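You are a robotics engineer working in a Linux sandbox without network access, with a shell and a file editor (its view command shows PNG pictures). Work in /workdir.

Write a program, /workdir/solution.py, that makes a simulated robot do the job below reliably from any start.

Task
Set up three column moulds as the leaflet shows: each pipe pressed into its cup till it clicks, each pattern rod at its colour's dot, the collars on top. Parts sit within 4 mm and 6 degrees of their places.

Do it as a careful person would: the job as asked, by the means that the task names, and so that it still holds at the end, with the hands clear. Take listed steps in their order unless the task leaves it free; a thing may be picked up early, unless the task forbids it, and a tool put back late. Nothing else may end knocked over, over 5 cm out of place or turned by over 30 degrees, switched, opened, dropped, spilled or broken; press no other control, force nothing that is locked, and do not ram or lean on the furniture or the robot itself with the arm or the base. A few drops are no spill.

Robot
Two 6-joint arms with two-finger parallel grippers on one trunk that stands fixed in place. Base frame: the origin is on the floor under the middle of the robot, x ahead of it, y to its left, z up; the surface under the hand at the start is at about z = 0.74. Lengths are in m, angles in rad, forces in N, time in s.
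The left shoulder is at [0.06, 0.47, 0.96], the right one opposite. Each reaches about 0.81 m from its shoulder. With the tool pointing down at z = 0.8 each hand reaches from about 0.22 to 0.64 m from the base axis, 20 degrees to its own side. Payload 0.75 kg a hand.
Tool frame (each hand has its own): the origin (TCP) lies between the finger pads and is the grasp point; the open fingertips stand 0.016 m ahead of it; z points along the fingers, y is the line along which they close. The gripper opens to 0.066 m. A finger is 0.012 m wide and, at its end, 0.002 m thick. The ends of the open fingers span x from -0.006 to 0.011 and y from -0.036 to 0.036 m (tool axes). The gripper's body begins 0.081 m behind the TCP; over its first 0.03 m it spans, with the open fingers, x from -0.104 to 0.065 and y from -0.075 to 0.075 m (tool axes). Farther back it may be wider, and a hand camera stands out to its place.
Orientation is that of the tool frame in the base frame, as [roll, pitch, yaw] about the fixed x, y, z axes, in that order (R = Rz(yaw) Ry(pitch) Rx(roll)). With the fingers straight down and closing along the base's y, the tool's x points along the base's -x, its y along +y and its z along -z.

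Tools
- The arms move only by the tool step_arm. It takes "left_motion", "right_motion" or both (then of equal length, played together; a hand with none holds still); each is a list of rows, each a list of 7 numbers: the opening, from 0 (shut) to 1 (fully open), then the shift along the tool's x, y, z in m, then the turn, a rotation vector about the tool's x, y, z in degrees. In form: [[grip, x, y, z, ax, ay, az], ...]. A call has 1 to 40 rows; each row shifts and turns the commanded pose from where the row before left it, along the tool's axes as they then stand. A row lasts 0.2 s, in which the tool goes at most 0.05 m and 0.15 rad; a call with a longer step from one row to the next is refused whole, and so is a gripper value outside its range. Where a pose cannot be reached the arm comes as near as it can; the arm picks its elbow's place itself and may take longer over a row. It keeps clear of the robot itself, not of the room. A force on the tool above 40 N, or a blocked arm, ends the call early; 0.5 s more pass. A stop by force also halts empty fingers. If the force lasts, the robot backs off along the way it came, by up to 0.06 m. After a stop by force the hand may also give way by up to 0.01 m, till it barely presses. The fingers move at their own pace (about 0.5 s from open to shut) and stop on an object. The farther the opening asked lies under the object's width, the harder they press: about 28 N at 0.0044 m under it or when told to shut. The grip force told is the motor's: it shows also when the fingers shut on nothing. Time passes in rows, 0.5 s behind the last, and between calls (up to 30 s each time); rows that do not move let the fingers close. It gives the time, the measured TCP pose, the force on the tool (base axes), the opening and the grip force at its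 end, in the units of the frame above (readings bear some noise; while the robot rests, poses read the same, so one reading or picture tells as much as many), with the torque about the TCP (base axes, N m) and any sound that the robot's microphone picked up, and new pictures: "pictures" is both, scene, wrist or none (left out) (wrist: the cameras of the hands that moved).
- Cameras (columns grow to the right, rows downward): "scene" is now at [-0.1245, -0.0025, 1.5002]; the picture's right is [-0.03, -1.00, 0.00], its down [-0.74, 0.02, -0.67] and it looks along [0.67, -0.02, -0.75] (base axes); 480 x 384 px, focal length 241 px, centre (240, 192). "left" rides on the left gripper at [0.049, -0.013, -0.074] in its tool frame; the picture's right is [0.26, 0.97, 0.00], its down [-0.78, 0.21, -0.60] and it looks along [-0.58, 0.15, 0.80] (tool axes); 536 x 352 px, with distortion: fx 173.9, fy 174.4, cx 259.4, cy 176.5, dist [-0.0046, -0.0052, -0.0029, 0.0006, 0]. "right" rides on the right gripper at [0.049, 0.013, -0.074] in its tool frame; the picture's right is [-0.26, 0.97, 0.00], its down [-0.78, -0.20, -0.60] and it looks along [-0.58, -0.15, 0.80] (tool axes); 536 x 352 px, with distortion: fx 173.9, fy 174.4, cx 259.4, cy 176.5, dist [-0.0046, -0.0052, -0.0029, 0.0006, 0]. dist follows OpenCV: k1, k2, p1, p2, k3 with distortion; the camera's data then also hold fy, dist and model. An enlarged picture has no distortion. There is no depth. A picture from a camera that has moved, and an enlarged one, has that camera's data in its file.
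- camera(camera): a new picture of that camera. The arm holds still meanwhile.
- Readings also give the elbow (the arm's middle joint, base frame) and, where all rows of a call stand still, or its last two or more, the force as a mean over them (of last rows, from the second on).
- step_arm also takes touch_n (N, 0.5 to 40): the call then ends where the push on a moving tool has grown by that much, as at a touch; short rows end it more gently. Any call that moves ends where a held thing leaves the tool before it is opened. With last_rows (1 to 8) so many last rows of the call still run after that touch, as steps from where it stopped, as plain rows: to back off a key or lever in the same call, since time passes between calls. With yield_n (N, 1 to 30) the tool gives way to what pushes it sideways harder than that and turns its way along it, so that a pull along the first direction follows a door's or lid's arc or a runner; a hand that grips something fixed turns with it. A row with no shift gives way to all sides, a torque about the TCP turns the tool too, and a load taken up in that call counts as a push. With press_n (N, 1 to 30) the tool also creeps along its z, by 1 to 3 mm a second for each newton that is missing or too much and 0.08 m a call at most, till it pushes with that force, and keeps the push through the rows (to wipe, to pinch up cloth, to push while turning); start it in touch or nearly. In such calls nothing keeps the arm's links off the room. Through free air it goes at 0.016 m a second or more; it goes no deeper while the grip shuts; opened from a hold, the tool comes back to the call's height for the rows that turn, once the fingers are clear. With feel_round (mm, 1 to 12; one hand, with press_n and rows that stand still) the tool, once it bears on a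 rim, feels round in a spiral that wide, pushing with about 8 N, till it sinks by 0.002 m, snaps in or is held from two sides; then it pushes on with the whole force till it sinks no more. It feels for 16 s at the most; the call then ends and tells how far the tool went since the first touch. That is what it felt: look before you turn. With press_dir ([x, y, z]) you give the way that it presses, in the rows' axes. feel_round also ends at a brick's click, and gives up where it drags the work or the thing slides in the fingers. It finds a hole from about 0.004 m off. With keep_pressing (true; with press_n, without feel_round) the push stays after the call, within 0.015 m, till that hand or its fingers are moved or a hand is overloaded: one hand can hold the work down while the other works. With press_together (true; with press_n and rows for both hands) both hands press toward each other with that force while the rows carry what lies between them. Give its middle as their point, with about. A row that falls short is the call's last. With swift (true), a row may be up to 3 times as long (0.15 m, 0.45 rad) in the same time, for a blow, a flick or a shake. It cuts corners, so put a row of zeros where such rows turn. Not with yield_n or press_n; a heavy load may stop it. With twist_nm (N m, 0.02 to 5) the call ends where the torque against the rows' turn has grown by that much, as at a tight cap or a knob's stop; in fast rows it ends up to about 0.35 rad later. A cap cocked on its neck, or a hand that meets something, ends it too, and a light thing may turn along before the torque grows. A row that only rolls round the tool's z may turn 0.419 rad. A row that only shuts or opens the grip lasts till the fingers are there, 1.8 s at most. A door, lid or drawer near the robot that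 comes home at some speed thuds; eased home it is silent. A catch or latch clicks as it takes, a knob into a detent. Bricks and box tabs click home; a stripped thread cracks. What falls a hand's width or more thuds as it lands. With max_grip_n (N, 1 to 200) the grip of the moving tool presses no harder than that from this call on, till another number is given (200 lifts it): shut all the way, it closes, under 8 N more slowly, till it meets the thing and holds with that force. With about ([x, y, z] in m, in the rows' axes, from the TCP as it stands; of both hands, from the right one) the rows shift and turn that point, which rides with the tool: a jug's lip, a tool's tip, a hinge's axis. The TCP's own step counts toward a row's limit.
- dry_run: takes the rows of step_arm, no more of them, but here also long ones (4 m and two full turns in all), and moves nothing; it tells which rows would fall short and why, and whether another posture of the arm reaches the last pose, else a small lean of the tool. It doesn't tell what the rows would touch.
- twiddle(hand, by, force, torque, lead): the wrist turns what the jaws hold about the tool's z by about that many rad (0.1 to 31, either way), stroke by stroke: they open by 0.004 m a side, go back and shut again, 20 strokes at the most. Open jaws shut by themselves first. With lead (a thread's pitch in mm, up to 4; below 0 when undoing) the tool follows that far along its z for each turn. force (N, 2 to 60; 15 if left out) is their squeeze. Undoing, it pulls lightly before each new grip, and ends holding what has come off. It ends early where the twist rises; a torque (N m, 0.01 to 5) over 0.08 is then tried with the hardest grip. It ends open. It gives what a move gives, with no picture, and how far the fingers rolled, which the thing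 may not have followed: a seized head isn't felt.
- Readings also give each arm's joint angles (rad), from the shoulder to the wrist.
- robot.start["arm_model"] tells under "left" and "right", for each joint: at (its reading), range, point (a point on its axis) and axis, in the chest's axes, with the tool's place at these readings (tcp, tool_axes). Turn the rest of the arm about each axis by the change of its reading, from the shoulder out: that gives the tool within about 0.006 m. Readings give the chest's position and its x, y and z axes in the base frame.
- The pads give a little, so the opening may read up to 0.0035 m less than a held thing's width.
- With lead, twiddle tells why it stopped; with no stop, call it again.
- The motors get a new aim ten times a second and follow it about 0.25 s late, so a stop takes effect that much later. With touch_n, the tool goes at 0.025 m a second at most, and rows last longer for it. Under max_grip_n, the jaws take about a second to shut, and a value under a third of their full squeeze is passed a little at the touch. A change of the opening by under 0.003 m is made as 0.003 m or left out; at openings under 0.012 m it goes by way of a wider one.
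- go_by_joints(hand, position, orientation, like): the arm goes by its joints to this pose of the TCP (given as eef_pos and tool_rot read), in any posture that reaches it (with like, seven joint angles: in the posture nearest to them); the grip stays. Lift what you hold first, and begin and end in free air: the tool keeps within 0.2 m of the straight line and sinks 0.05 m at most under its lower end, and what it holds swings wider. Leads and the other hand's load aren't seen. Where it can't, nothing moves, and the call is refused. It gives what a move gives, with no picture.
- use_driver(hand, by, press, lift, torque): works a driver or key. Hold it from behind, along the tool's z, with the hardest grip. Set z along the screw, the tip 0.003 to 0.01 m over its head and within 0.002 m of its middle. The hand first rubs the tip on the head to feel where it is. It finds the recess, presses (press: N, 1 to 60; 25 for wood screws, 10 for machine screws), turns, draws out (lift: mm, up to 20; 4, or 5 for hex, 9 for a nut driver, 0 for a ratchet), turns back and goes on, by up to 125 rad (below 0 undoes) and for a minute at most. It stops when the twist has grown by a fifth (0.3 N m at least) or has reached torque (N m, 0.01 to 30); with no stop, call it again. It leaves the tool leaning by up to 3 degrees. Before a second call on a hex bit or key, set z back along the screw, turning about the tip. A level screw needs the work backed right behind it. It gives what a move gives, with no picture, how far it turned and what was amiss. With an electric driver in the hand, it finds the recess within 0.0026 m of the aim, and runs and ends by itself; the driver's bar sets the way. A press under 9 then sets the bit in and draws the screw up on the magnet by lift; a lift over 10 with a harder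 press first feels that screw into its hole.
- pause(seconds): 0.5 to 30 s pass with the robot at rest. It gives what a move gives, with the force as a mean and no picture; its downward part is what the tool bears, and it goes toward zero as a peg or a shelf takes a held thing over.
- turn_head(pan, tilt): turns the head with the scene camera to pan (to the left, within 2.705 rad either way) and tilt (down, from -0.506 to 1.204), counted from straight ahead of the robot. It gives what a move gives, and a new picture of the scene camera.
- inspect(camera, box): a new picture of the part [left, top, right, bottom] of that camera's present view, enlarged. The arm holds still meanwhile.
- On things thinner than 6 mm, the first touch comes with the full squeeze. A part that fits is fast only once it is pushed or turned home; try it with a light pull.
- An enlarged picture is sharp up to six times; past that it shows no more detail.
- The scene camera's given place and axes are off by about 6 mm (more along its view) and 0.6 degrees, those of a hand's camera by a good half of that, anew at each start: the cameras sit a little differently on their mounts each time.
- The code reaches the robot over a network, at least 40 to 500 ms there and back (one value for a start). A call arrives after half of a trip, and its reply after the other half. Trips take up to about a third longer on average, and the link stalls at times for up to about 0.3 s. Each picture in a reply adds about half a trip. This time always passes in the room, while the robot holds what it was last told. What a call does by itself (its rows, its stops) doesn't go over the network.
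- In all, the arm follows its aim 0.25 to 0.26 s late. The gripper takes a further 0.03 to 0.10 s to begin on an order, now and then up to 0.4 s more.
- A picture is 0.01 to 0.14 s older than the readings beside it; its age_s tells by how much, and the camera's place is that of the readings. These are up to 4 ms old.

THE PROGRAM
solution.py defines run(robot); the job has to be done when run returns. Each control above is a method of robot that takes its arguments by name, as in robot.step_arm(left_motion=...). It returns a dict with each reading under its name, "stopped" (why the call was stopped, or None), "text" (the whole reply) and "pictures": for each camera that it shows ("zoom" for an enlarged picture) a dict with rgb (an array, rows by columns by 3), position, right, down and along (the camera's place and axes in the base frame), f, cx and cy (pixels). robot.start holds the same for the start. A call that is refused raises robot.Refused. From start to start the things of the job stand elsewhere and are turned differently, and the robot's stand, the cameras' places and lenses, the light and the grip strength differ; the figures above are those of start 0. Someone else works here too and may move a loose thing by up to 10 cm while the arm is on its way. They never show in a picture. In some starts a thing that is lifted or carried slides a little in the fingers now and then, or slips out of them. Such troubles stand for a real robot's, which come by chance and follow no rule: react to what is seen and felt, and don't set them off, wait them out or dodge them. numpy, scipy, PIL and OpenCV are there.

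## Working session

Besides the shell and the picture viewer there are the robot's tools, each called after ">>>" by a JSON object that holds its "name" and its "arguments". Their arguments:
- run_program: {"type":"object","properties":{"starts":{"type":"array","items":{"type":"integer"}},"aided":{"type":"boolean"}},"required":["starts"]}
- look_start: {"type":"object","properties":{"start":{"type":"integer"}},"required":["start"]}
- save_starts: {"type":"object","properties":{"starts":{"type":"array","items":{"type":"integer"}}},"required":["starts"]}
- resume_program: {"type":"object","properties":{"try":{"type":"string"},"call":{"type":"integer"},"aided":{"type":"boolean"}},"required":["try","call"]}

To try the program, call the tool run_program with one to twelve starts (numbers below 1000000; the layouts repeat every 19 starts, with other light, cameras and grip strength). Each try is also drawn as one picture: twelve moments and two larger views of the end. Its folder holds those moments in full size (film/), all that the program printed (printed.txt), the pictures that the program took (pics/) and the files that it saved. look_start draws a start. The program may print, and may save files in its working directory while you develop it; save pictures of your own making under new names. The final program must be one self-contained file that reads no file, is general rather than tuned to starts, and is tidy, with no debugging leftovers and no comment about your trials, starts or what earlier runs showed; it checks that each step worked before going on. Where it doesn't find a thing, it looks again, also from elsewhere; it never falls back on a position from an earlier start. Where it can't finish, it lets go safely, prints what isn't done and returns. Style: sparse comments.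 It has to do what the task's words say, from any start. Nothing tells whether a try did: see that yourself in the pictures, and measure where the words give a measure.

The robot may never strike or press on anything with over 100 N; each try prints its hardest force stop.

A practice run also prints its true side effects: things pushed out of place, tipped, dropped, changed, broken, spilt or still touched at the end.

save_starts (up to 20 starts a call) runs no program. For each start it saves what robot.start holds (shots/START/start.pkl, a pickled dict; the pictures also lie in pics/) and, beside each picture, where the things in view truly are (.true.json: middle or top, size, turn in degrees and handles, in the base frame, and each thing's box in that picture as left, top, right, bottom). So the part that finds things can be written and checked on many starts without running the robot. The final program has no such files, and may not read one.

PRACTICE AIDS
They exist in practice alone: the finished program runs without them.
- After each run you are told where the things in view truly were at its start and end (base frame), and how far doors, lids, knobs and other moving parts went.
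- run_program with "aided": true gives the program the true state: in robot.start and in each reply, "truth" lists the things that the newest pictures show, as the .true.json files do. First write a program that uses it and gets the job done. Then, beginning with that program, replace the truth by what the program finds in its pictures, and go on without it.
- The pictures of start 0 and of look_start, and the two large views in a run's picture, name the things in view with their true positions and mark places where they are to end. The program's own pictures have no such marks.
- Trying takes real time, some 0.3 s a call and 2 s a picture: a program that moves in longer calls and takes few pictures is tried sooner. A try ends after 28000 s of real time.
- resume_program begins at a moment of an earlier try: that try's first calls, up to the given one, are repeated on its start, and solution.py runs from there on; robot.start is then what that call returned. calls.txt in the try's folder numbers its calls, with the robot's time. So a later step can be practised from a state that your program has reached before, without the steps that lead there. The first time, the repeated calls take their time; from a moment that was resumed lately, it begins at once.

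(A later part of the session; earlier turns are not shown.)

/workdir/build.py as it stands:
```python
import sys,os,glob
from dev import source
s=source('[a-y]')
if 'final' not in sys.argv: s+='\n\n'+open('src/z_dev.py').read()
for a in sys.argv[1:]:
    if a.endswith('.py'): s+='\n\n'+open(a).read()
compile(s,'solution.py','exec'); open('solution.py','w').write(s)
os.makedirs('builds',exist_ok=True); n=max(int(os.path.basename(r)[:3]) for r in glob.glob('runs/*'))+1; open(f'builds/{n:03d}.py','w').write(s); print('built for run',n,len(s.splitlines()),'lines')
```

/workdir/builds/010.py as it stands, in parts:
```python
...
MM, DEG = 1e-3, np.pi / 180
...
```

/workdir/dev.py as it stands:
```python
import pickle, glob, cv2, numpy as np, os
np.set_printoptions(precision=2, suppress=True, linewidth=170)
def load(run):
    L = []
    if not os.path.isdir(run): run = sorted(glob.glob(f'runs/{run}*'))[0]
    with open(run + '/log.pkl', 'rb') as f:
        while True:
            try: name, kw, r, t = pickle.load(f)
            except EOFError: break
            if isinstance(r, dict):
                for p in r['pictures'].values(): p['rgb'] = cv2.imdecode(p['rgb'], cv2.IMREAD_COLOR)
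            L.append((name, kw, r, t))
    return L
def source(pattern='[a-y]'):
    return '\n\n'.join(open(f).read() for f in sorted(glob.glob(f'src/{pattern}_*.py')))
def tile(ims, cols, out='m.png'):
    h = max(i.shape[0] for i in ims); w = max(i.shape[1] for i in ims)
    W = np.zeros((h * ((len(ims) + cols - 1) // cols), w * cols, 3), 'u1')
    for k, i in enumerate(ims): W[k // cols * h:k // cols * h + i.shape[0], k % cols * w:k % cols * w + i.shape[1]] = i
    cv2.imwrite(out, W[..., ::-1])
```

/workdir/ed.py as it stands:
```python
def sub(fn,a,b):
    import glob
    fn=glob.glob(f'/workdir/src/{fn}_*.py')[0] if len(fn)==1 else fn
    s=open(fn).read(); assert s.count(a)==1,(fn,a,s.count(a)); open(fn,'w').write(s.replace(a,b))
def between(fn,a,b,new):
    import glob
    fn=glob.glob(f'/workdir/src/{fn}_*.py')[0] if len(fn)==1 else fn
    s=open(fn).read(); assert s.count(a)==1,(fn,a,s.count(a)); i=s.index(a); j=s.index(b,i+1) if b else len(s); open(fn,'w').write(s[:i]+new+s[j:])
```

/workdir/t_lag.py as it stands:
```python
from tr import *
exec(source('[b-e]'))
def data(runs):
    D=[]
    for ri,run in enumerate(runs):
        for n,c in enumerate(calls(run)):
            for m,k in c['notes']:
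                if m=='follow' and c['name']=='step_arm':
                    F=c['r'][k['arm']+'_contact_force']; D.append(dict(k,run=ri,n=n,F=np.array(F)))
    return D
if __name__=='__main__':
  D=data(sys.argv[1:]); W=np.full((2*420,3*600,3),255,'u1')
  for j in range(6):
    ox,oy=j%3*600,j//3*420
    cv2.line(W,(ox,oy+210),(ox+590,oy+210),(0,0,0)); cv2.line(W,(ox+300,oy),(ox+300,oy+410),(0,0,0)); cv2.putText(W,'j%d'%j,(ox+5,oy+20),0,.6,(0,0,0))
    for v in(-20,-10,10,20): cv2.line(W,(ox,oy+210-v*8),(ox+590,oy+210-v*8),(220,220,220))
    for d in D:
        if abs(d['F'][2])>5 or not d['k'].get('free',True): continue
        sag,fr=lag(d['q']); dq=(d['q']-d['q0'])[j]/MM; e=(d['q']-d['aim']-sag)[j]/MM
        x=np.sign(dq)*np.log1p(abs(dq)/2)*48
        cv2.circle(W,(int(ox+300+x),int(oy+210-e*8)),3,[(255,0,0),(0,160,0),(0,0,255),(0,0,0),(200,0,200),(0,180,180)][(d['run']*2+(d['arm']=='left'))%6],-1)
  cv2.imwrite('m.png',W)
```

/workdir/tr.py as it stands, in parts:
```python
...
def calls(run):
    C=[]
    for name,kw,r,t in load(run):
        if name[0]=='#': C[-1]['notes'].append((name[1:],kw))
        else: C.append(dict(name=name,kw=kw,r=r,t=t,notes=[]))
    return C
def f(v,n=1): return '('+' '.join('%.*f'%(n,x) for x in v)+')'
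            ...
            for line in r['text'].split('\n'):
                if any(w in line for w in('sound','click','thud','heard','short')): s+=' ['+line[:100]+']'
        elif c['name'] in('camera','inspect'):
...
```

View /workdir/runs/010_start6/film.png

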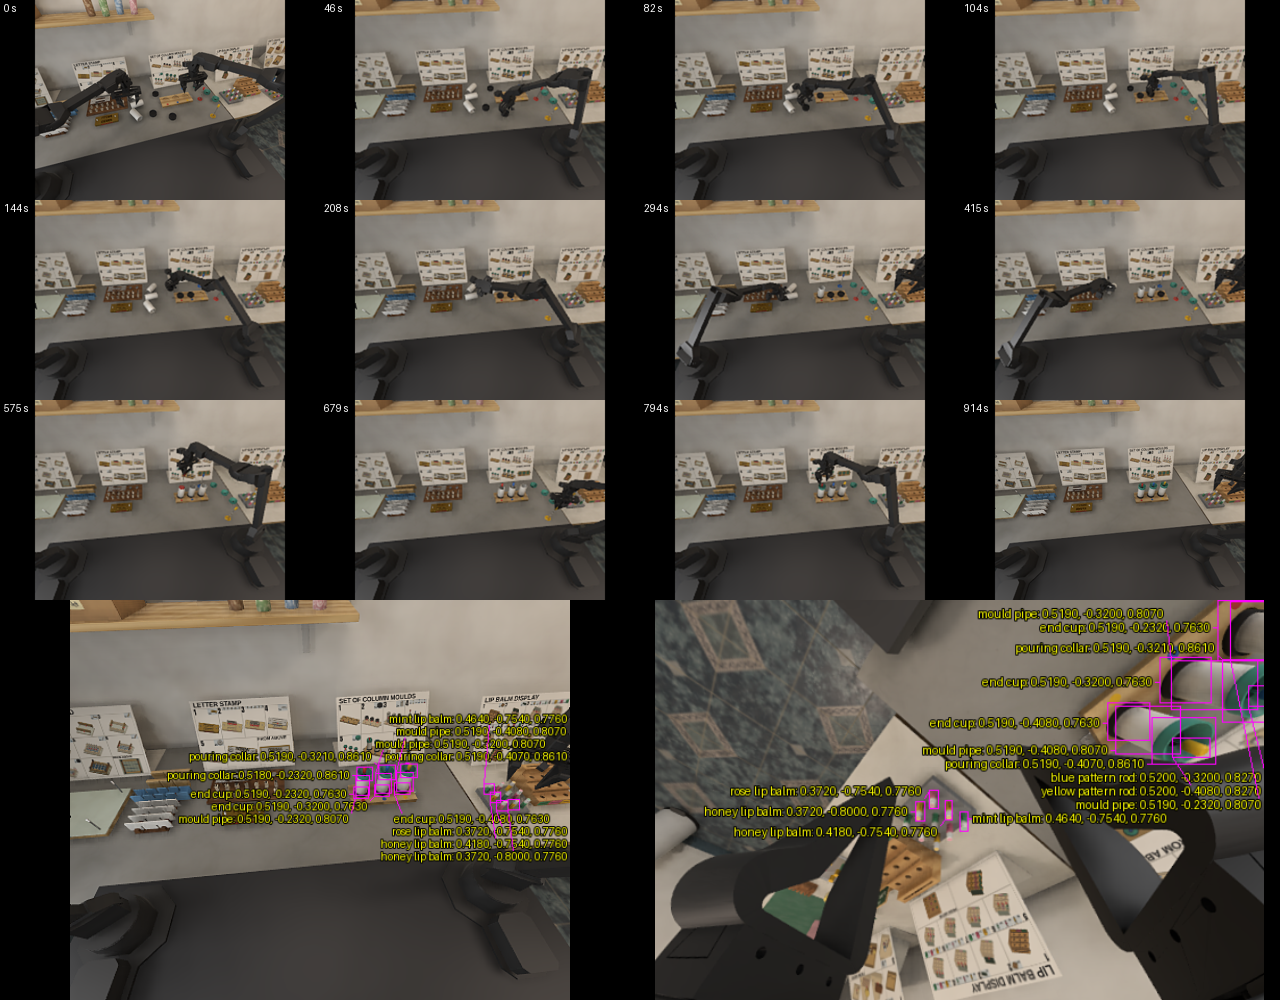

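```bash
cd /workdir && export OMP_NUM_THREADS=1 && cp -r src src_v10
python3 - <<'E'
from tr import *
for run in('010_start6','010_start3'):
    C=calls(run); print(run,'real',int(C[-1]['t']))
    for n,c in enumerate(C):
        if c['name']=='step_arm':
            r=c['r']; F=[k for m,k in c['notes'] if m=='follow']; h='left' if 'left_motion' in c['kw'] else 'right'
            extra=[l for l in r['text'].split('\n') if not l.startswith(('left_','right_','time_s','chest','head'))]
            if F and 'force' in F[0]['k'] or len(' '.join(extra))>40: print(n,F and F[0]['k'].get('force',[0,0,0])[2],f(r[h+'_contact_force'],0),extra[:3])
E
```

```text
010_start6 real 1357
2 0 (2 1 2) ["left joints allow a turn about the tool's z of: [2.967, -2.967]"]
4 0 (1 0 0) ["right joints allow a turn about the tool's z of: [2.967, -2.967]"]
12 0 (-1 1 -0) ["left joints allow a turn about the tool's z of: [2.967, -2.967]"]
14 0 (1 0 1) ["left joints allow a turn about the tool's z of: [2.967, -2.967]"]
15 0 (0 0 2) ["right joints allow a turn about the tool's z of: [2.967, -2.967]"]
17 0 (-1 -2 0) ["right joints allow a turn about the tool's z of: [2.967, -2.967]"]
19 0 (-3 -1 0) ["right joints allow a turn about the tool's z of: [2.967, -2.967]"]
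21 0 (2 2 -3) ["right joints allow a turn about the tool's z of: [2.967, -2.967]"]
24 0 (-2 -1 1) ["right joints allow a turn about the tool's z of: [2.967, -2.967]"]
26 [] (-0 -1 3) ["right joints allow a turn about the tool's z of: [2.967, -2.967]"]
27 0 (-1 0 -2) ["right joints allow a turn about the tool's z of: [2.967, -2.967]"]
29 0 (-0 -0 0) ["right joints allow a turn about the tool's z of: [2.967, -2.967]"]
32 0 (-0 0 0) ["right joints allow a turn about the tool's z of: [2.967, -2.967]"]
35 0 (-3 -1 -0) ["right joints allow a turn about the tool's z of: [2.967, -2.967]"]
38 0 (4 2 -2) ["right joints allow a turn about the tool's z of: [2.967, -2.967]"]
41 0 (-1 -1 1) ["right joints allow a turn about the tool's z of: [2.967, -2.967]"]
44 0 (-1 -2 0) ["right joints allow a turn about the tool's z of: [2.967, -2.967]"]
47 0 (-1 -2 3) ["right joints allow a turn about the tool's z of: [2.967, -2.967]"]
50 [] (-1 -0 0) ["right joints allow a turn about the tool's z of: [2.967, -2.967]"]
52 0 (0 -0 -2) ["right joints allow a turn about the tool's z of: [2.967, -2.967]"]
54 0 (0 0 0) ["right joints allow a turn about the tool's z of: [2.967, -2.967]"]
56 0 (-0 0 1) ["right joints allow a turn about the tool's z of: [2.967, -2.967]"]
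58 0 (-2 -2 0) ["right joints allow a turn about the tool's z of: [2.967, -2.967]"]
60 0 (3 3 -1) ["right joints allow a turn about the tool's z of: [2.967, -2.967]"]
63 0 (-3 -4 1) ["right joints allow a turn about the tool's z of: [2.967, -2.967]"]
65 [] (-3 -2 1) ["right joints allow a turn about the tool's z of: [2.967, -2.967]"]
66 0 (1 1 -2) ["right joints allow a turn about the tool's z of: [2.967, -2.967]"]
68 0 (0 -0 1) ["right joints allow a turn about the tool's z of: [3.491, -2.443]"]
71 0 (-0 0 1) ["right joints allow a turn about the tool's z of: [3.491, -2.443]"]
74 0 (-0 1 1) ["right joints allow a turn about the tool's z of: [3.491, -2.443]"]
77 0 (2 1 1) ["right joints allow a turn about the tool's z of: [3.491, -2.443]"]
80 0 (0 0 -3) ["right joints allow a turn about the tool's z of: [3.491, -2.443]"]
83 0 (0 0 0) ["right joints allow a turn about the tool's z of: [3.491, -2.443]"]
86 0 (-1 -0 2) ["right joints allow a turn about the tool's z of: [3.491, -2.443]"]
89 0 (1 1 -2) ["right joints allow a turn about the tool's z of: [3.491, -2.443]"]
92 0 (-0 -0 0) ["right joints allow a turn about the tool's z of: [3.491, -2.443]"]
95 0 (1 -1 2) ["right joints allow a turn about the tool's z of: [3.491, -2.443]"]
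98 [] (2 0 4) ["right joints allow a turn about the tool's z of: [3.491, -2.443]"]
100 0 (-0 -2 -1) ["right joints allow a turn about the tool's z of: [3.491, -2.443]"]
102 0 (2 -0 2) ["right joints allow a turn about the tool's z of: [2.967, -2.967]"]
104 0 (-4 -2 1) ["right joints allow a turn about the tool's z of: [2.967, -2.967]"]
107 0 (-1 -0 1) ["right joints allow a turn about the tool's z of: [2.967, -2.967]"]
109 0 (0 -0 -2) ["right joints allow a turn about the tool's z of: [2.967, -2.967]"]
111 0 (-3 -2 1) ["right joints allow a turn about the tool's z of: [2.967, -2.967]"]
113 0 (2 2 -1) ["right joints allow a turn about the tool's z of: [2.967, -2.967]"]
114 [] (2 1 0) ["right joints allow a turn about the tool's z of: [2.967, -2.967]"]
115 0 (0 1 -2) ["right joints allow a turn about the tool's z of: [2.967, -2.967]"]
117 0 (1 0 2) ["right joints allow a turn about the tool's z of: [4.363, -1.745]"]
120 0 (0 -0 1) ["right joints allow a turn about the tool's z of: [4.363, -1.745]"]
123 0 (0 0 1) ["right joints allow a turn about the tool's z of: [4.363, -1.745]"]
126 0 (0 0 1) ["right joints allow a turn about the tool's z of: [4.363, -1.745]"]
129 0 (-1 0 -2) ["right joints allow a turn about the tool's z of: [4.363, -1.745]"]
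132 0 (0 1 1) ["right joints allow a turn about the tool's z of: [4.363, -1.745]"]
135 0 (-0 -0 3) ["right joints allow a turn about the tool's z of: [4.363, -1.571]"]
138 [] (-0 0 1) ["right joints allow a turn about the tool's z of: [4.363, -1.745]"]
140 0 (0 1 -2) ["right joints allow a turn about the tool's z of: [4.189, -1.745]"]
142 0 (-0 -2 0) ["right joints allow a turn about the tool's z of: [5.061, -0.873]"]
144 0 (0 -0 2) ["right joints allow a turn about the tool's z of: [5.061, -0.873]"]
146 0 (-0 -1 1) ["right joints allow a turn about the tool's z of: [5.061, -0.873]"]
148 0 (-2 -3 1) ["right joints allow a turn about the tool's z of: [5.061, -0.873]"]
151 0 (-0 1 0) ["right joints allow a turn about the tool's z of: [5.061, -1.047]"]
153 [] (1 2 3) ["right joints allow a turn about the tool's z of: [5.061, -1.047]"]
154 0 (2 3 -3) ["right joints allow a turn about the tool's z of: [5.061, -0.873]"]
156 [] (-3 -3 0) ["right joints allow a turn about the tool's z of: [2.618, -3.316]"]
157 0 (1 1 1) ["right joints allow a turn about the tool's z of: [0.873, -5.061]"]
160 0 (-0 -2 -0) ["right joints allow a turn about the tool's z of: [0.873, -5.061]"]
163 0 (1 1 0) ["right joints allow a turn about the tool's z of: [0.873, -5.061]"]
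166 0 (4 4 -3) ["right joints allow a turn about the tool's z of: [0.873, -5.061]"]
169 0 (-0 1 1) ["right joints allow a turn about the tool's z of: [0.873, -5.061]"]
172 0 (-3 -3 1) ["right joints allow a turn about the tool's z of: [0.873, -5.061]"]
175 0 (-2 -2 -1) ["right joints allow a turn about the tool's z of: [0.873, -5.061]"]
178 0 (-3 -4 1) ["right joints allow a turn about the tool's z of: [0.873, -5.061]"]
181 0 (-2 -2 1) ["right joints allow a turn about the tool's z of: [0.873, -5.061]"]
184 0 (-1 -1 6) ["right joints allow a turn about the tool's z of: [0.873, -5.061]"]
187 -4.0 (2 4 10) ["right joints allow a turn about the tool's z of: [0.873, -5.061]"]
190 -8.0 (2 1 14) ["right joints allow a turn about the tool's z of: [0.873, -5.061]"]
193 -12.0 (4 2 19) ["right joints allow a turn about the tool's z of: [0.873, -5.236]", 'heard: snap']
196 -16.0 (4 1 22) ["right joints allow a turn about the tool's z of: [0.873, -5.236]"]
199 -20.0 (4 1 27) ["right joints allow a turn about the tool's z of: [0.873, -5.236]"]
202 -25.0 (4 1 35) ["right joints allow a turn about the tool's z of: [0.873, -5.236]"]
205 -30.0 (7 0 37) ["right joints allow a turn about the tool's z of: [0.873, -5.236]"]
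208 -2.0 (0 1 7) ["right joints allow a turn about the tool's z of: [0.873, -5.236]"]
209 [] (0 -0 0) ["right joints allow a turn about the tool's z of: [0.873, -5.236]"]
211 0 (0 0 -2) ["right joints allow a turn about the tool's z of: [0.873, -5.061]"]
213 0 (2 -1 1) ["right joints allow a turn about the tool's z of: [2.967, -2.967]"]
214 0 (-3 3 -0) ["left joints allow a turn about the tool's z of: [5.236, -0.873]"]
216 0 (-2 2 0) ["left joints allow a turn about the tool's z of: [5.061, -0.873]"]
218 0 (0 -0 1) ["left joints allow a turn about the tool's z of: [5.061, -0.873]"]
220 0 (-3 2 1) ["left joints allow a turn about the tool's z of: [5.061, -0.873]"]
223 0 (-3 2 1) ["left joints allow a turn about the tool's z of: [5.061, -0.873]"]
225 [] (-1 1 0) ["left joints allow a turn about the tool's z of: [5.061, -0.873]"]
226 0 (4 -2 -3) ["left joints allow a turn about the tool's z of: [5.061, -0.873]"]
228 0 (-0 -1 0) ["left joints allow a turn about the tool's z of: [4.887, -1.222]"]
231 0 (1 -0 0) ["left joints allow a turn about the tool's z of: [4.887, -1.047]"]
234 0 (-0 2 1) ["left joints allow a turn about the tool's z of: [4.887, -1.047]"]
237 0 (-2 4 4) ["left joints allow a turn about the tool's z of: [4.887, -1.047]"]
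239 [] (1 -2 -1) ["left joints allow a turn about the tool's z of: [4.887, -1.047]"]
241 0 (1 -1 -2) ["left joints allow a turn about the tool's z of: [4.887, -1.222]"]
242 0 (2 1 1) ["left joints allow a turn about the tool's z of: [2.967, -2.967]"]
243 0 (-2 -3 -1) ["right joints allow a turn about the tool's z of: [2.967, -2.967]"]
245 0 (0 -1 2) ["right joints allow a turn about the tool's z of: [2.967, -2.967]"]
248 0 (0 1 1) ["right joints allow a turn about the tool's z of: [2.967, -2.967]"]
250 [] (-1 0 3) ["right joints allow a turn about the tool's z of: [2.967, -2.967]"]
251 0 (0 -0 -2) ["right joints allow a turn about the tool's z of: [2.967, -2.967]"]
253 0 (0 0 1) ["right joints allow a turn about the tool's z of: [3.491, -2.443]"]
256 0 (1 0 -0) ["right joints allow a turn about the tool's z of: [3.491, -2.443]"]
259 0 (-1 -1 -0) ["right joints allow a turn about the tool's z of: [3.491, -2.443]"]
262 0 (-1 -0 0) ["right joints allow a turn about the tool's z of: [3.491, -2.443]"]
265 0 (3 1 -1) ["right joints allow a turn about the tool's z of: [3.491, -2.443]"]
268 0 (3 2 -1) ["right joints allow a turn about the tool's z of: [3.491, -2.443]"]
271 0 (-3 -1 -1) ["right joints allow a turn about the tool's z of: [3.491, -2.443]"]
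274 0 (-3 -0 -1) ["right joints allow a turn about the tool's z of: [3.491, -2.443]"]
277 0 (0 0 0) ["right joints allow a turn about the tool's z of: [3.491, -2.443]"]
280 0 (-1 0 7) ["right joints allow a turn about the tool's z of: [3.491, -2.443]"]
283 -4.0 (-1 -0 8) ["right joints allow a turn about the tool's z of: [3.491, -2.443]"]
286 -8.0 (-1 1 13) ["right joints allow a turn about the tool's z of: [3.491, -2.443]"]
289 -12.0 (-0 0 18) ["right joints allow a turn about the tool's z of: [3.491, -2.443]"]
292 -16.0 (-2 0 20) ["right joints allow a turn about the tool's z of: [3.491, -2.443]"]
295 -20.0 (-2 0 22) ["right joints allow a turn about the tool's z of: [3.491, -2.443]"]
298 -25.0 (-1 1 26) ["right joints allow a turn about the tool's z of: [3.491, -2.443]"]
301 -30.0 (-0 1 24) ["right joints allow a turn about the tool's z of: [3.491, -2.443]"]
304 -2.0 (-1 1 7) ["right joints allow a turn about the tool's z of: [3.491, -2.443]"]
305 [] (1 -0 1) ["right joints allow a turn about the tool's z of: [3.491, -2.443]"]
307 0 (-0 0 -1) ["right joints allow a turn about the tool's z of: [3.491, -2.443]"]
309 0 (1 -0 1) ["right joints allow a turn about the tool's z of: [2.967, -2.967]"]
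310 [] (-4 3 1) ["left joints allow a turn about the tool's z of: [0.175, -5.76]"]
311 0 (-3 4 0) ["left joints allow a turn about the tool's z of: [0.175, -5.76]"]
313 0 (1 -1 2) ["left joints allow a turn about the tool's z of: [0.175, -5.76]"]
315 0 (1 -2 -1) ["left joints allow a turn about the tool's z of: [0.175, -5.76]"]
317 0 (-1 0 1) ["left joints allow a turn about the tool's z of: [0.175, -5.76]"]
319 0 (3 -3 -2) ["left joints allow a turn about the tool's z of: [0.175, -5.76]"]
321 0 (-2 2 2) ["left joints allow a turn about the tool's z of: [0.175, -5.76]"]
323 0 (4 -4 -1) ["left joints allow a turn about the tool's z of: [0.175, -5.76]"]
325 0 (-0 0 -2) ["left joints allow a turn about the tool's z of: [0.175, -5.76]"]
327 0 (-1 2 0) ["left joints allow a turn about the tool's z of: [0.175, -5.76]"]
328 [] (-2 2 2) ["left joints allow a turn about the tool's z of: [0.175, -5.76]"]
329 0 (5 -4 -2) ["left joints allow a turn about the tool's z of: [0.175, -5.76]"]
331 0 (0 -1 -0) ["left joints allow a turn about the tool's z of: [1.222, -4.712]"]
334 0 (-1 1 1) ["left joints allow a turn about the tool's z of: [1.222, -4.887]"]
337 0 (3 -3 -2) ["left joints allow a turn about the tool's z of: [1.047, -4.887]"]
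340 0 (-1 2 4) ["left joints allow a turn about the tool's z of: [1.047, -4.887]"]
342 [] (-1 1 -0) ["left joints allow a turn about the tool's z of: [1.222, -4.887]"]
344 0 (0 -1 -1) ["left joints allow a turn about the tool's z of: [1.222, -4.712]"]
345 [] (2 2 0) ["left joints allow a turn about the tool's z of: [2.967, -3.142]"]
346 0 (1 1 2) ["left joints allow a turn about the tool's z of: [2.967, -2.967]"]
347 0 (-1 -2 -1) ["right joints allow a turn about the tool's z of: [2.967, -2.967]"]
349 0 (-0 1 2) ["right joints allow a turn about the tool's z of: [2.967, -2.967]"]
351 0 (-2 -2 -0) ["right joints allow a turn about the tool's z of: [2.967, -2.967]"]
354 0 (0 1 2) ["right joints allow a turn about the tool's z of: [2.967, -2.967]"]
356 [] (0 -0 3) ["right joints allow a turn about the tool's z of: [2.967, -2.967]"]
357 0 (0 1 -3) ["right joints allow a turn about the tool's z of: [2.967, -2.967]"]
359 0 (0 1 -0) ["right joints allow a turn about the tool's z of: [3.665, -2.269]"]
362 0 (1 0 0) ["right joints allow a turn about the tool's z of: [3.665, -2.269]"]
365 0 (0 -1 0) ["right joints allow a turn about the tool's z of: [3.665, -2.269]"]
368 0 (1 -1 0) ["right joints allow a turn about the tool's z of: [3.665, -2.269]"]
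371 0 (0 0 -2) ["right joints allow a turn about the tool's z of: [3.665, -2.269]"]
374 0 (-2 0 0) ["right joints allow a turn about the tool's z of: [3.665, -2.269]"]
377 0 (-2 -1 -1) ["right joints allow a turn about the tool's z of: [3.665, -2.269]"]
380 0 (0 0 1) ["right joints allow a turn about the tool's z of: [3.665, -2.269]"]
383 0 (-0 1 11) ["right joints allow a turn about the tool's z of: [3.665, -2.269]"]
386 -4.0 (1 1 12) ["right joints allow a turn about the tool's z of: [3.665, -2.269]"]
389 -8.0 (-1 -0 14) ["right joints allow a turn about the tool's z of: [3.665, -2.269]"]
392 -12.0 (-0 -1 19) ["right joints allow a turn about the tool's z of: [3.665, -2.269]"]
395 -16.0 (-0 0 20) ["right joints allow a turn about the tool's z of: [3.665, -2.269]"]
398 -20.0 (-1 0 25) ["right joints allow a turn about the tool's z of: [3.665, -2.269]"]
401 -25.0 (-2 0 29) ["right joints allow a turn about the tool's z of: [3.665, -2.269]"]
404 -30.0 (-2 1 32) ["right joints allow a turn about the tool's z of: [3.665, -2.269]"]
407 -2.0 (-0 0 9) ["right joints allow a turn about the tool's z of: [3.665, -2.269]"]
408 [] (1 -0 -0) ["right joints allow a turn about the tool's z of: [3.665, -2.269]"]
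410 0 (-0 0 -1) ["right joints allow a turn about the tool's z of: [3.665, -2.269]"]
412 0 (-1 0 0) ["right joints allow a turn about the tool's z of: [2.967, -2.967]"]
414 0 (-1 0 2) ["right joints allow a turn about the tool's z of: [2.967, -2.967]"]
417 0 (1 0 1) ["right joints allow a turn about the tool's z of: [2.967, -2.967]"]
419 [] (0 1 5) ["right joints allow a turn about the tool's z of: [2.967, -2.967]"]
420 0 (-0 0 -2) ["right joints allow a turn about the tool's z of: [2.967, -2.967]"]
422 0 (2 1 1) ["right joints allow a turn about the tool's z of: [2.967, -2.967]"]
425 0 (0 1 0) ["right joints allow a turn about the tool's z of: [2.967, -2.967]"]
< truncated lines 180-379 >
... ["right joints allow a turn about the tool's z of: [1.571, -4.363]"]
230 0 (-2 -4 1) ["right joints allow a turn about the tool's z of: [1.571, -4.363]"]
233 0 (-2 -4 2) ["right joints allow a turn about the tool's z of: [1.571, -4.363]"]
235 [] (-1 -0 0) ["right joints allow a turn about the tool's z of: [1.571, -4.363]"]
236 0 (4 4 -3) ["right joints allow a turn about the tool's z of: [1.571, -4.363]"]
238 [] (0 0 0) ["right joints allow a turn about the tool's z of: [4.887, -1.047]"]
239 0 (0 -0 0) ["right joints allow a turn about the tool's z of: [4.887, -1.047]"]
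242 0 (1 0 1) ["right joints allow a turn about the tool's z of: [4.887, -1.047]"]
245 0 (-2 -1 0) ["right joints allow a turn about the tool's z of: [5.061, -1.047]"]
248 0 (-1 -3 4) ["right joints allow a turn about the tool's z of: [5.061, -1.047]"]
251 -4.0 (1 -1 8) ["right joints allow a turn about the tool's z of: [5.061, -1.047]"]
254 -8.0 (2 0 13) ["right joints allow a turn about the tool's z of: [5.061, -1.047]"]
257 -12.0 (-1 -1 18) ["right joints allow a turn about the tool's z of: [5.061, -1.047]"]
260 -16.0 (0 0 24) ["right joints allow a turn about the tool's z of: [5.061, -1.047]", 'heard: snap']
263 -20.0 (-2 -0 29) ["right joints allow a turn about the tool's z of: [5.061, -1.047]"]
266 -25.0 (4 4 31) ["right joints allow a turn about the tool's z of: [5.061, -1.047]"]
269 -30.0 (6 6 30) ["right joints allow a turn about the tool's z of: [5.061, -1.047]"]
272 -2.0 (4 -1 8) ["right joints allow a turn about the tool's z of: [5.061, -0.873]"]
273 [] (4 1 -0) ["right joints allow a turn about the tool's z of: [5.061, -1.047]"]
275 0 (-0 1 -2) ["right joints allow a turn about the tool's z of: [4.887, -1.047]"]
277 0 (2 -1 2) ["right joints allow a turn about the tool's z of: [2.967, -2.967]"]
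278 0 (-3 2 0) ["left joints allow a turn about the tool's z of: [3.665, -2.443]"]
280 0 (1 -1 1) ["left joints allow a turn about the tool's z of: [3.665, -2.443]"]
283 0 (1 -1 1) ["left joints allow a turn about the tool's z of: [3.665, -2.269]"]
285 [] (-2 2 3) ["left joints allow a turn about the tool's z of: [3.665, -2.269]"]
286 0 (0 -1 -2) ["left joints allow a turn about the tool's z of: [3.665, -2.443]"]
288 0 (1 -1 0) ["left joints allow a turn about the tool's z of: [4.363, -1.571]"]
291 0 (-0 -1 -0) ["left joints allow a turn about the tool's z of: [4.363, -1.571]"]
294 0 (0 0 2) ["left joints allow a turn about the tool's z of: [4.363, -1.571]"]
296 [] (-0 0 1) ["left joints allow a turn about the tool's z of: [4.363, -1.571]"]
298 0 (0 0 -1) ["left joints allow a turn about the tool's z of: [4.363, -1.745]"]
299 0 (3 2 0) ["left joints allow a turn about the tool's z of: [2.967, -2.967]"]
300 0 (-1 -2 0) ["right joints allow a turn about the tool's z of: [2.967, -2.967]"]
302 0 (-0 0 2) ["right joints allow a turn about the tool's z of: [2.967, -2.967]"]
305 0 (0 0 2) ["right joints allow a turn about the tool's z of: [2.967, -2.967]"]
307 [] (-0 -1 4) ["right joints allow a turn about the tool's z of: [2.967, -2.967]"]
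308 0 (0 -0 -3) ["right joints allow a turn about the tool's z of: [2.967, -2.967]"]
310 0 (1 0 1) ["right joints allow a turn about the tool's z of: [3.316, -2.793]"]
313 0 (-0 -0 -0) ["right joints allow a turn about the tool's z of: [3.316, -2.793]"]
316 0 (-0 1 1) ["right joints allow a turn about the tool's z of: [3.316, -2.793]"]
319 0 (2 -0 1) ["right joints allow a turn about the tool's z of: [3.316, -2.793]"]
322 0 (1 1 -2) ["right joints allow a turn about the tool's z of: [3.316, -2.793]"]
325 0 (2 2 -1) ["right joints allow a turn about the tool's z of: [3.316, -2.793]"]
328 0 (1 1 0) ["right joints allow a turn about the tool's z of: [3.316, -2.793]"]
331 0 (-2 -2 -0) ["right joints allow a turn about the tool's z of: [3.316, -2.793]"]
334 0 (-3 -2 0) ["right joints allow a turn about the tool's z of: [3.316, -2.793]"]
337 0 (0 -0 -0) ["right joints allow a turn about the tool's z of: [3.316, -2.793]"]
340 0 (-2 -1 5) ["right joints allow a turn about the tool's z of: [3.316, -2.793]"]
343 -4.0 (-1 0 8) ["right joints allow a turn about the tool's z of: [3.316, -2.793]"]
346 -8.0 (-1 -1 12) ["right joints allow a turn about the tool's z of: [3.316, -2.793]"]
349 -12.0 (0 0 16) ["right joints allow a turn about the tool's z of: [3.316, -2.793]"]
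352 -16.0 (-2 -2 18) ["right joints allow a turn about the tool's z of: [3.316, -2.793]", 'heard: snap']
355 -20.0 (-1 -0 20) ["right joints allow a turn about the tool's z of: [3.316, -2.793]"]
358 -25.0 (-2 -1 26) ["right joints allow a turn about the tool's z of: [3.316, -2.793]"]
361 -30.0 (-1 0 27) ["right joints allow a turn about the tool's z of: [3.316, -2.793]"]
364 -2.0 (-1 -1 6) ["right joints allow a turn about the tool's z of: [3.316, -2.793]"]
365 [] (0 -1 -1) ["right joints allow a turn about the tool's z of: [3.316, -2.793]"]
367 0 (-0 -0 -1) ["right joints allow a turn about the tool's z of: [3.316, -2.793]"]
369 0 (3 1 -1) ["right joints allow a turn about the tool's z of: [2.967, -2.967]"]
371 0 (0 1 2) ["right joints allow a turn about the tool's z of: [2.967, -2.967]"]
373 0 (1 0 1) ["right joints allow a turn about the tool's z of: [2.967, -2.967]"]
376 0 (0 1 1) ["right joints allow a turn about the tool's z of: [2.967, -2.967]"]
378 [] (-0 1 3) ["right joints allow a turn about the tool's z of: [2.967, -2.967]"]
379 0 (0 -1 -2) ["right joints allow a turn about the tool's z of: [2.967, -2.967]"]
381 0 (4 3 1) ["right joints allow a turn about the tool's z of: [2.967, -2.967]"]
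384 0 (3 4 4) ["right joints allow a turn about the tool's z of: [2.967, -2.967]"]
387 0 (-4 -3 6) ["right joints allow a turn about the tool's z of: [2.967, -2.967]"]
390 0 (3 2 5) ["right joints allow a turn about the tool's z of: [2.967, -2.967]"]
393 0 (4 2 4) ["right joints allow a turn about the tool's z of: [2.967, -2.967]"]
396 0 (6 3 3) ["right joints allow a turn about the tool's z of: [2.967, -2.967]"]
399 0 (5 4 3) ["right joints allow a turn about the tool's z of: [2.967, -2.967]"]
402 0 (0 0 -1) ["right joints allow a turn about the tool's z of: [2.967, -2.967]"]
405 0 (-4 -3 -1) ["right joints allow a turn about the tool's z of: [2.967, -2.967]"]
408 0 (4 2 0) ["right joints allow a turn about the tool's z of: [2.967, -2.967]"]
411 0 (3 4 -0) ["right joints allow a turn about the tool's z of: [2.967, -2.967]"]
414 0 (0 1 1) ["right joints allow a turn about the tool's z of: [2.967, -2.967]"]
417 0 (1 0 2) ["right joints allow a turn about the tool's z of: [2.967, -2.967]"]
420 [] (-2 -1 -0) ["right joints allow a turn about the tool's z of: [2.967, -2.967]"]
422 0 (0 0 -2) ["right joints allow a turn about the tool's z of: [2.967, -2.967]"]
424 0 (-5 -0 -1) ["right joints allow a turn about the tool's z of: [2.967, -2.967]"]
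426 0 (1 0 1) ["right joints allow a turn about the tool's z of: [2.967, -2.967]"]
428 0 (3 1 -1) ["right joints allow a turn about the tool's z of: [2.967, -2.967]"]
431 0 (1 -0 1) ["right joints allow a turn about the tool's z of: [2.967, -2.967]"]
433 0 (-3 -0 0) ["right joints allow a turn about the tool's z of: [2.967, -2.967]"]
435 0 (2 0 -0) ["right joints allow a turn about the tool's z of: [2.967, -2.967]"]
437 0 (2 -0 1) ["right joints allow a turn about the tool's z of: [2.967, -2.967]"]
438 [] (-0 -0 3) ["right joints allow a turn about the tool's z of: [2.967, -2.967]"]
439 0 (-0 0 -2) ["right joints allow a turn about the tool's z of: [2.967, -2.967]"]
441 0 (4 2 2) ["right joints allow a turn about the tool's z of: [2.967, -2.967]"]
444 0 (-0 1 0) ["right joints allow a turn about the tool's z of: [2.967, -2.967]"]
447 0 (0 0 -2) ["right joints allow a turn about the tool's z of: [2.967, -2.967]"]
450 0 (-0 -0 -2) ["right joints allow a turn about the tool's z of: [2.967, -2.967]"]
453 0 (-0 -0 -0) ["right joints allow a turn about the tool's z of: [2.967, -2.967]"]
456 0 (4 3 1) ["right joints allow a turn about the tool's z of: [2.967, -2.967]"]
459 0 (4 3 0) ["right joints allow a turn about the tool's z of: [2.967, -2.967]"]
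462 0 (0 1 2) ["right joints allow a turn about the tool's z of: [2.967, -2.967]"]
465 0 (1 -0 1) ["right joints allow a turn about the tool's z of: [2.967, -2.967]"]
468 0 (-0 0 0) ["right joints allow a turn about the tool's z of: [3.142, -2.967]"]
471 0 (0 0 6) ["right joints allow a turn about the tool's z of: [3.142, -2.967]"]
474 0 (-1 -1 2) ["right joints allow a turn about the tool's z of: [3.142, -2.967]"]
477 0 (0 1 8) ["right joints allow a turn about the tool's z of: [3.142, -2.967]"]
480 0 (-0 0 7) ["right joints allow a turn about the tool's z of: [3.142, -2.967]"]
483 [] (-1 -1 -1) ["right joints allow a turn about the tool's z of: [3.142, -2.967]"]
485 0 (-0 1 -2) ["right joints allow a turn about the tool's z of: [3.142, -2.967]"]
487 0 (1 -0 1) ["right joints allow a turn about the tool's z of: [2.967, -2.967]"]
489 0 (0 2 1) ["right joints allow a turn about the tool's z of: [2.967, -2.967]"]
492 0 (0 0 2) ["right joints allow a turn about the tool's z of: [2.967, -2.967]"]
494 [] (-1 0 3) ["right joints allow a turn about the tool's z of: [2.967, -2.967]"]
495 0 (0 0 -2) ["right joints allow a turn about the tool's z of: [2.967, -2.967]"]
497 0 (1 0 0) ["right joints allow a turn about the tool's z of: [2.967, -2.967]"]
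500 0 (0 0 1) ["right joints allow a turn about the tool's z of: [2.967, -2.967]"]
503 0 (0 1 -1) ["right joints allow a turn about the tool's z of: [2.967, -2.967]"]
506 0 (0 0 -2) ["right joints allow a turn about the tool's z of: [2.967, -2.967]"]
509 0 (-1 -0 -2) ["right joints allow a turn about the tool's z of: [2.967, -2.967]"]
512 0 (-4 -2 -2) ["right joints allow a turn about the tool's z of: [2.967, -2.967]"]
515 0 (-1 0 -2) ["right joints allow a turn about the tool's z of: [2.967, -2.967]"]
518 0 (1 1 -0) ["right joints allow a turn about the tool's z of: [2.967, -2.967]"]
521 0 (1 1 0) ["right joints allow a turn about the tool's z of: [2.967, -2.967]"]
524 0 (-0 0 -0) ["right joints allow a turn about the tool's z of: [2.967, -2.967]"]
527 0 (1 0 0) ["right joints allow a turn about the tool's z of: [2.967, -2.967]"]
530 0 (1 0 0) ["right joints allow a turn about the tool's z of: [2.967, -2.967]"]
533 0 (-1 -0 8) ["right joints allow a turn about the tool's z of: [2.967, -2.967]"]
536 0 (-1 0 8) ["right joints allow a turn about the tool's z of: [2.967, -2.967]"]
539 0 (-2 0 8) ["right joints allow a turn about the tool's z of: [2.967, -2.967]"]
542 0 (-2 -1 7) ["right joints allow a turn about the tool's z of: [2.967, -2.967]"]
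545 [] (-1 -0 0) ["right joints allow a turn about the tool's z of: [2.967, -2.967]"]
547 0 (-1 -0 -1) ["right joints allow a turn about the tool's z of: [2.967, -2.967]"]
549 0 (1 1 1) ["right joints allow a turn about the tool's z of: [2.967, -3.142]"]
557 0 (-4 -1 1) ["right joints allow a turn about the tool's z of: [2.967, -2.967]"]
559 0 (-2 -1 1) ["right joints allow a turn about the tool's z of: [2.967, -2.967]"]
562 0 (-1 -0 1) ["right joints allow a turn about the tool's z of: [2.967, -2.967]"]
564 [] (-3 -0 2) ["right joints allow a turn about the tool's z of: [2.967, -2.967]"]
565 0 (0 -1 -2) ["right joints allow a turn about the tool's z of: [2.967, -2.967]"]
567 0 (0 -0 -0) ["right joints allow a turn about the tool's z of: [3.142, -2.793]"]
570 0 (0 0 0) ["right joints allow a turn about the tool's z of: [3.142, -2.793]"]
573 0 (4 3 -0) ["right joints allow a turn about the tool's z of: [3.142, -2.793]"]
576 0 (-5 -3 -0) ["right joints allow a turn about the tool's z of: [3.142, -2.793]"]
579 0 (0 0 0) ["right joints allow a turn about the tool's z of: [3.142, -2.793]"]
582 0 (-3 -2 -1) ["right joints allow a turn about the tool's z of: [3.142, -2.793]"]
585 0 (-3 -2 0) ["right joints allow a turn about the tool's z of: [3.142, -2.793]"]
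588 0 (-3 -3 -0) ["right joints allow a turn about the tool's z of: [3.142, -2.793]"]
591 0 (1 -0 1) ["right joints allow a turn about the tool's z of: [3.142, -2.793]"]
594 [] (0 -0 1) ["right joints allow a turn about the tool's z of: [3.142, -2.793]"]
596 0 (-0 0 -2) ["right joints allow a turn about the tool's z of: [3.142, -2.793]"]
598 0 (1 0 1) ["right joints allow a turn about the tool's z of: [2.967, -2.967]"]
600 0 (1 0 2) ["right joints allow a turn about the tool's z of: [2.967, -2.967]"]
603 0 (0 -0 1) ["right joints allow a turn about the tool's z of: [2.967, -2.967]"]
605 [] (2 -0 6) ["right joints allow a turn about the tool's z of: [2.967, -2.967]"]
606 0 (0 -0 -2) ["right joints allow a turn about the tool's z of: [2.967, -2.967]"]
608 0 (5 3 1) ["right joints allow a turn about the tool's z of: [3.665, -2.269]"]
611 0 (5 3 0) ["right joints allow a turn about the tool's z of: [3.665, -2.269]"]
614 0 (5 3 0) ["right joints allow a turn about the tool's z of: [3.665, -2.269]"]
617 0 (5 3 0) ["right joints allow a turn about the tool's z of: [3.665, -2.269]"]
620 0 (0 -1 2) ["right joints allow a turn about the tool's z of: [3.665, -2.269]"]
623 0 (5 3 -1) ["right joints allow a turn about the tool's z of: [3.665, -2.269]"]
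626 0 (1 1 0) ["right joints allow a turn about the tool's z of: [3.665, -2.269]"]
629 [] (-1 -1 0) ["right joints allow a turn about the tool's z of: [3.665, -2.269]"]
631 0 (2 -1 -2) ["right joints allow a turn about the tool's z of: [3.665, -2.269]"]
633 0 (0 1 2) ["right joints allow a turn about the tool's z of: [5.585, -0.524]"]
635 0 (-0 0 0) ["right joints allow a turn about the tool's z of: [5.585, -0.524]"]
637 0 (1 0 -2) ["right joints allow a turn about the tool's z of: [5.585, -0.524]"]
640 0 (1 -0 2) ["right joints allow a turn about the tool's z of: [5.585, -0.349]"]
642 [] (1 0 2) ["right joints allow a turn about the tool's z of: [5.585, -0.349]"]
643 0 (-1 0 -2) ["right joints allow a turn about the tool's z of: [5.585, -0.524]"]
645 0 (0 0 1) ["right joints allow a turn about the tool's z of: [3.316, -2.618]"]
648 0 (0 0 1) ["right joints allow a turn about the tool's z of: [3.316, -2.618]"]
651 0 (0 1 0) ["right joints allow a turn about the tool's z of: [3.316, -2.618]"]
654 0 (-0 0 0) ["right joints allow a turn about the tool's z of: [3.316, -2.618]"]
657 0 (-1 -0 0) ["right joints allow a turn about the tool's z of: [3.316, -2.618]"]
660 0 (-0 1 -0) ["right joints allow a turn about the tool's z of: [3.316, -2.618]"]
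663 0 (0 -0 -2) ["right joints allow a turn about the tool's z of: [3.316, -2.618]"]
666 0 (3 1 -1) ["right joints allow a turn about the tool's z of: [3.316, -2.618]"]
669 0 (-2 -1 -1) ["right joints allow a turn about the tool's z of: [3.316, -2.618]"]
672 0 (1 -0 2) ["right joints allow a turn about the tool's z of: [3.316, -2.618]"]
675 [] (1 1 0) ["right joints allow a turn about the tool's z of: [3.316, -2.618]"]
677 0 (1 0 -1) ["right joints allow a turn about the tool's z of: [3.316, -2.618]"]
679 0 (2 -1 1) ["right joints allow a turn about the tool's z of: [2.967, -2.967]"]
```

```bash
cd /workdir && export OMP_NUM_THREADS=1 && sed -i "s/if any(w in line for w in('sound','click','thud','heard','short'))/if 'heard' in line/" tr.py && python3 - <<'E'
from tr import *
for run in('010_start6','010_start3'):
    C=calls(run); print(run,[(n,c['name'],l) for n,c in enumerate(C) for l in c['r'].get('text','').split('\n') if 'heard' in l])
    for n,c in enumerate(C):
        F=[k for m,k in c['notes'] if m=='follow']
        if F and 'force' in F[0]['k'] and F[0]['k']['force'][2]==-4:
            out=[]
            for m in range(n-3,n+21,3):
                tr_=[x for x in C[m+2]['r'].get('truth',[]) if x['name']=='mould pipe']; T=[k for q,k in C[m+2]['notes'] if q=='track']; k=[k for k in T if k['held'] is not None]
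                if not k: continue
                k=k[-1]; x=min(tr_,key=lambda x:norm(np.array(x['centre'])[:2]-k['pose'][:2,3])); h='left' if 'left_motion' in C[m]['kw'] else 'right'
                out.append('%.0fN est%.1f true%.1f'%(C[m]['r'][h+'_contact_force'][2],(inv(k['board'])@k['pose'])[2,3]/MM,x['centre'][2]/MM-790))
            print(n,' | '.join(out))
print(x); print(C[260]['r'].keys())
E
```

```text
010_start6 [(193, 'step_arm', 'heard: snap')]
187 
283 7N est16.4 true18.0 | 8N est16.3 true18.0 | 13N est16.1 true18.0 | 18N est15.9 true18.0 | 20N est15.5 true17.0 | 22N est14.8 true17.0 | 26N est14.2 true17.0 | 24N est14.9 true17.0
386 11N est16.3 true18.0 | 12N est16.2 true18.0 | 14N est16.0 true18.0 | 19N est15.8 true17.0 | 20N est15.0 true17.0 | 25N est14.9 true17.0 | 29N est14.9 true17.0 | 32N est14.7 true17.0
010_start3 [(210, 'step_arm', 'heard: snap'), (260, 'step_arm', 'heard: snap'), (352, 'step_arm', 'heard: snap')]
201 5N est17.3 true18.0 | 11N est17.1 true18.0 | 14N est16.8 true18.0 | 17N est16.5 true18.0 | 22N est15.6 true17.0 | 23N est14.6 true17.0 | 28N est10.5 true17.0 | 31N est9.9 true17.0
251 4N est17.0 true18.0 | 8N est16.9 true18.0 | 13N est16.5 true18.0 | 18N est16.5 true18.0 | 24N est15.4 true17.0 | 29N est15.2 true17.0 | 31N est9.8 true17.0 | 30N est1.2 true17.0
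343 5N est16.4 true18.0 | 8N est16.4 true18.0 | 12N est16.1 true18.0 | 16N est16.1 true18.0 | 18N est14.6 true17.0 | 20N est14.9 true17.0 | 26N est14.8 true17.0 | 27N est14.9 true17.0
{'name': 'mould pipe', 'centre': [0.518, -0.258, 0.807], 'size': [0.05, 0.05, 0.1], 'yaw': -106.0, 'tilt': 0, 'foot_top_z': [0.757, 0.857]}
dict_keys(['stopped', 'text', 'time_s', 'left_eef_pos', 'left_tool_rot', 'left_contact_force', 'left_wrist_torque', 'left_opening', 'left_gripper_force', 'left_joint angles', 'left_elbow', 'right_eef_pos', 'right_tool_rot', 'right_contact_force', 'right_wrist_torque', 'right_opening', 'right_gripper_force', 'right_joint angles', 'right_elbow', "right joints allow a turn about the tool's z of", 'chest position', 'chest axes', 'head pan, tilt', 'heard', 'truth', 'pictures'])
```

```bash
cd /workdir && export OMP_NUM_THREADS=1 && python3 t_lag.py 010_start6 010_start3 && python3 - <<'E'
from t_lag import *
D=[d for d in data(['010_start6','010_start3']) if d['k'].get('free',True) and d['F'][2]<5]
for kind in('nudge','glide','travel'):
    S=[d for d in D if d['stack'][-1]==kind]
    M=np.array([(d['T']-d['Twant'])[:3,3]/MM for d in S]); Q=np.array([(d['q']-d['want'])/MM for d in S]); V=np.array([norm((d['T0']-d['Twant'])[:3,3])/MM for d in S])
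    print(kind,len(S),'move',np.median(V).round(1),'miss rms',np.sqrt((M**2).mean(0)),'dq rms',np.sqrt((Q**2).mean(0)),'mean',Q.mean(0))
S=[d for d in D if d['stack'][-1]=='nudge']
for d in S[:14]: print(d['n'],f((d['want']-d['q0'])/MM,0),f((d['q']-d['q0'])/MM,0),f(d['trim']/MM,0))
E
```

```text
nudge 65 move 1.1 miss rms [0.95 0.82 1.59] dq rms [1.28 2.69 3.41 2.7  4.1  2.32] mean [ 0.11  0.43  0.46  0.15 -0.17 -0.14]
glide 241 move 18.3 miss rms [1.11 1.04 1.89] dq rms [1.88 4.13 6.82 3.53 5.3  3.92] mean [-0.02  0.62 -0.87  0.    0.09 -0.24]
travel 59 move 297.0 miss rms [1.87 1.98 3.38] dq rms [4.25 6.38 9.65 3.39 8.19 5.22] mean [-0.51  0.8   3.1  -0.59 -4.22 -1.62]
35 (0 0 0 -6 0 0) (0 5 0 -7 2 -3) (-1 -0 -4 2 5 -3)
44 (0 0 0 4 -9 0) (0 2 0 3 -7 0) (0 -4 0 0 -3 3)
74 (0 0 0 -6 -2 0) (0 0 0 -7 -1 -4) (0 -3 -1 0 6 -2)
77 (0 0 0 2 -3 0) (0 2 4 0 -6 0) (0 -3 -1 1 5 1)
86 (0 0 0 -4 -6 0) (-2 5 0 -7 0 0) (-1 1 -6 -1 6 1)
123 (0 0 0 4 -3 0) (0 2 2 12 -7 -6) (0 -2 3 6 1 -4)
126 (0 0 0 -6 -1 0) (0 2 5 -2 -4 -5) (0 -4 2 0 4 -0)
163 (0 0 0 4 -4 0) (0 2 5 2 -13 2) (2 -2 -3 -2 5 3)
175 (0 0 0 -2 7 0) (0 0 -2 -1 0 0) (1 -5 -2 -2 10 1)
178 (0 0 0 -2 8 0) (0 4 -8 -2 16 -4) (1 -5 -0 -2 12 1)
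259 (0 0 0 -7 1 0) (0 2 2 -4 6 2) (1 -3 -1 -0 5 3)
262 (0 0 0 -5 -7 0) (2 2 0 -9 -7 5) (1 -4 -3 -2 2 2)
268 (0 0 0 -4 1 0) (-2 0 2 -5 2 -2) (-1 -1 -6 -2 4 -1)
274 (0 0 0 -0 4 0) (0 3 -7 0 7 0) (0 0 -8 -0 7 -1)
```

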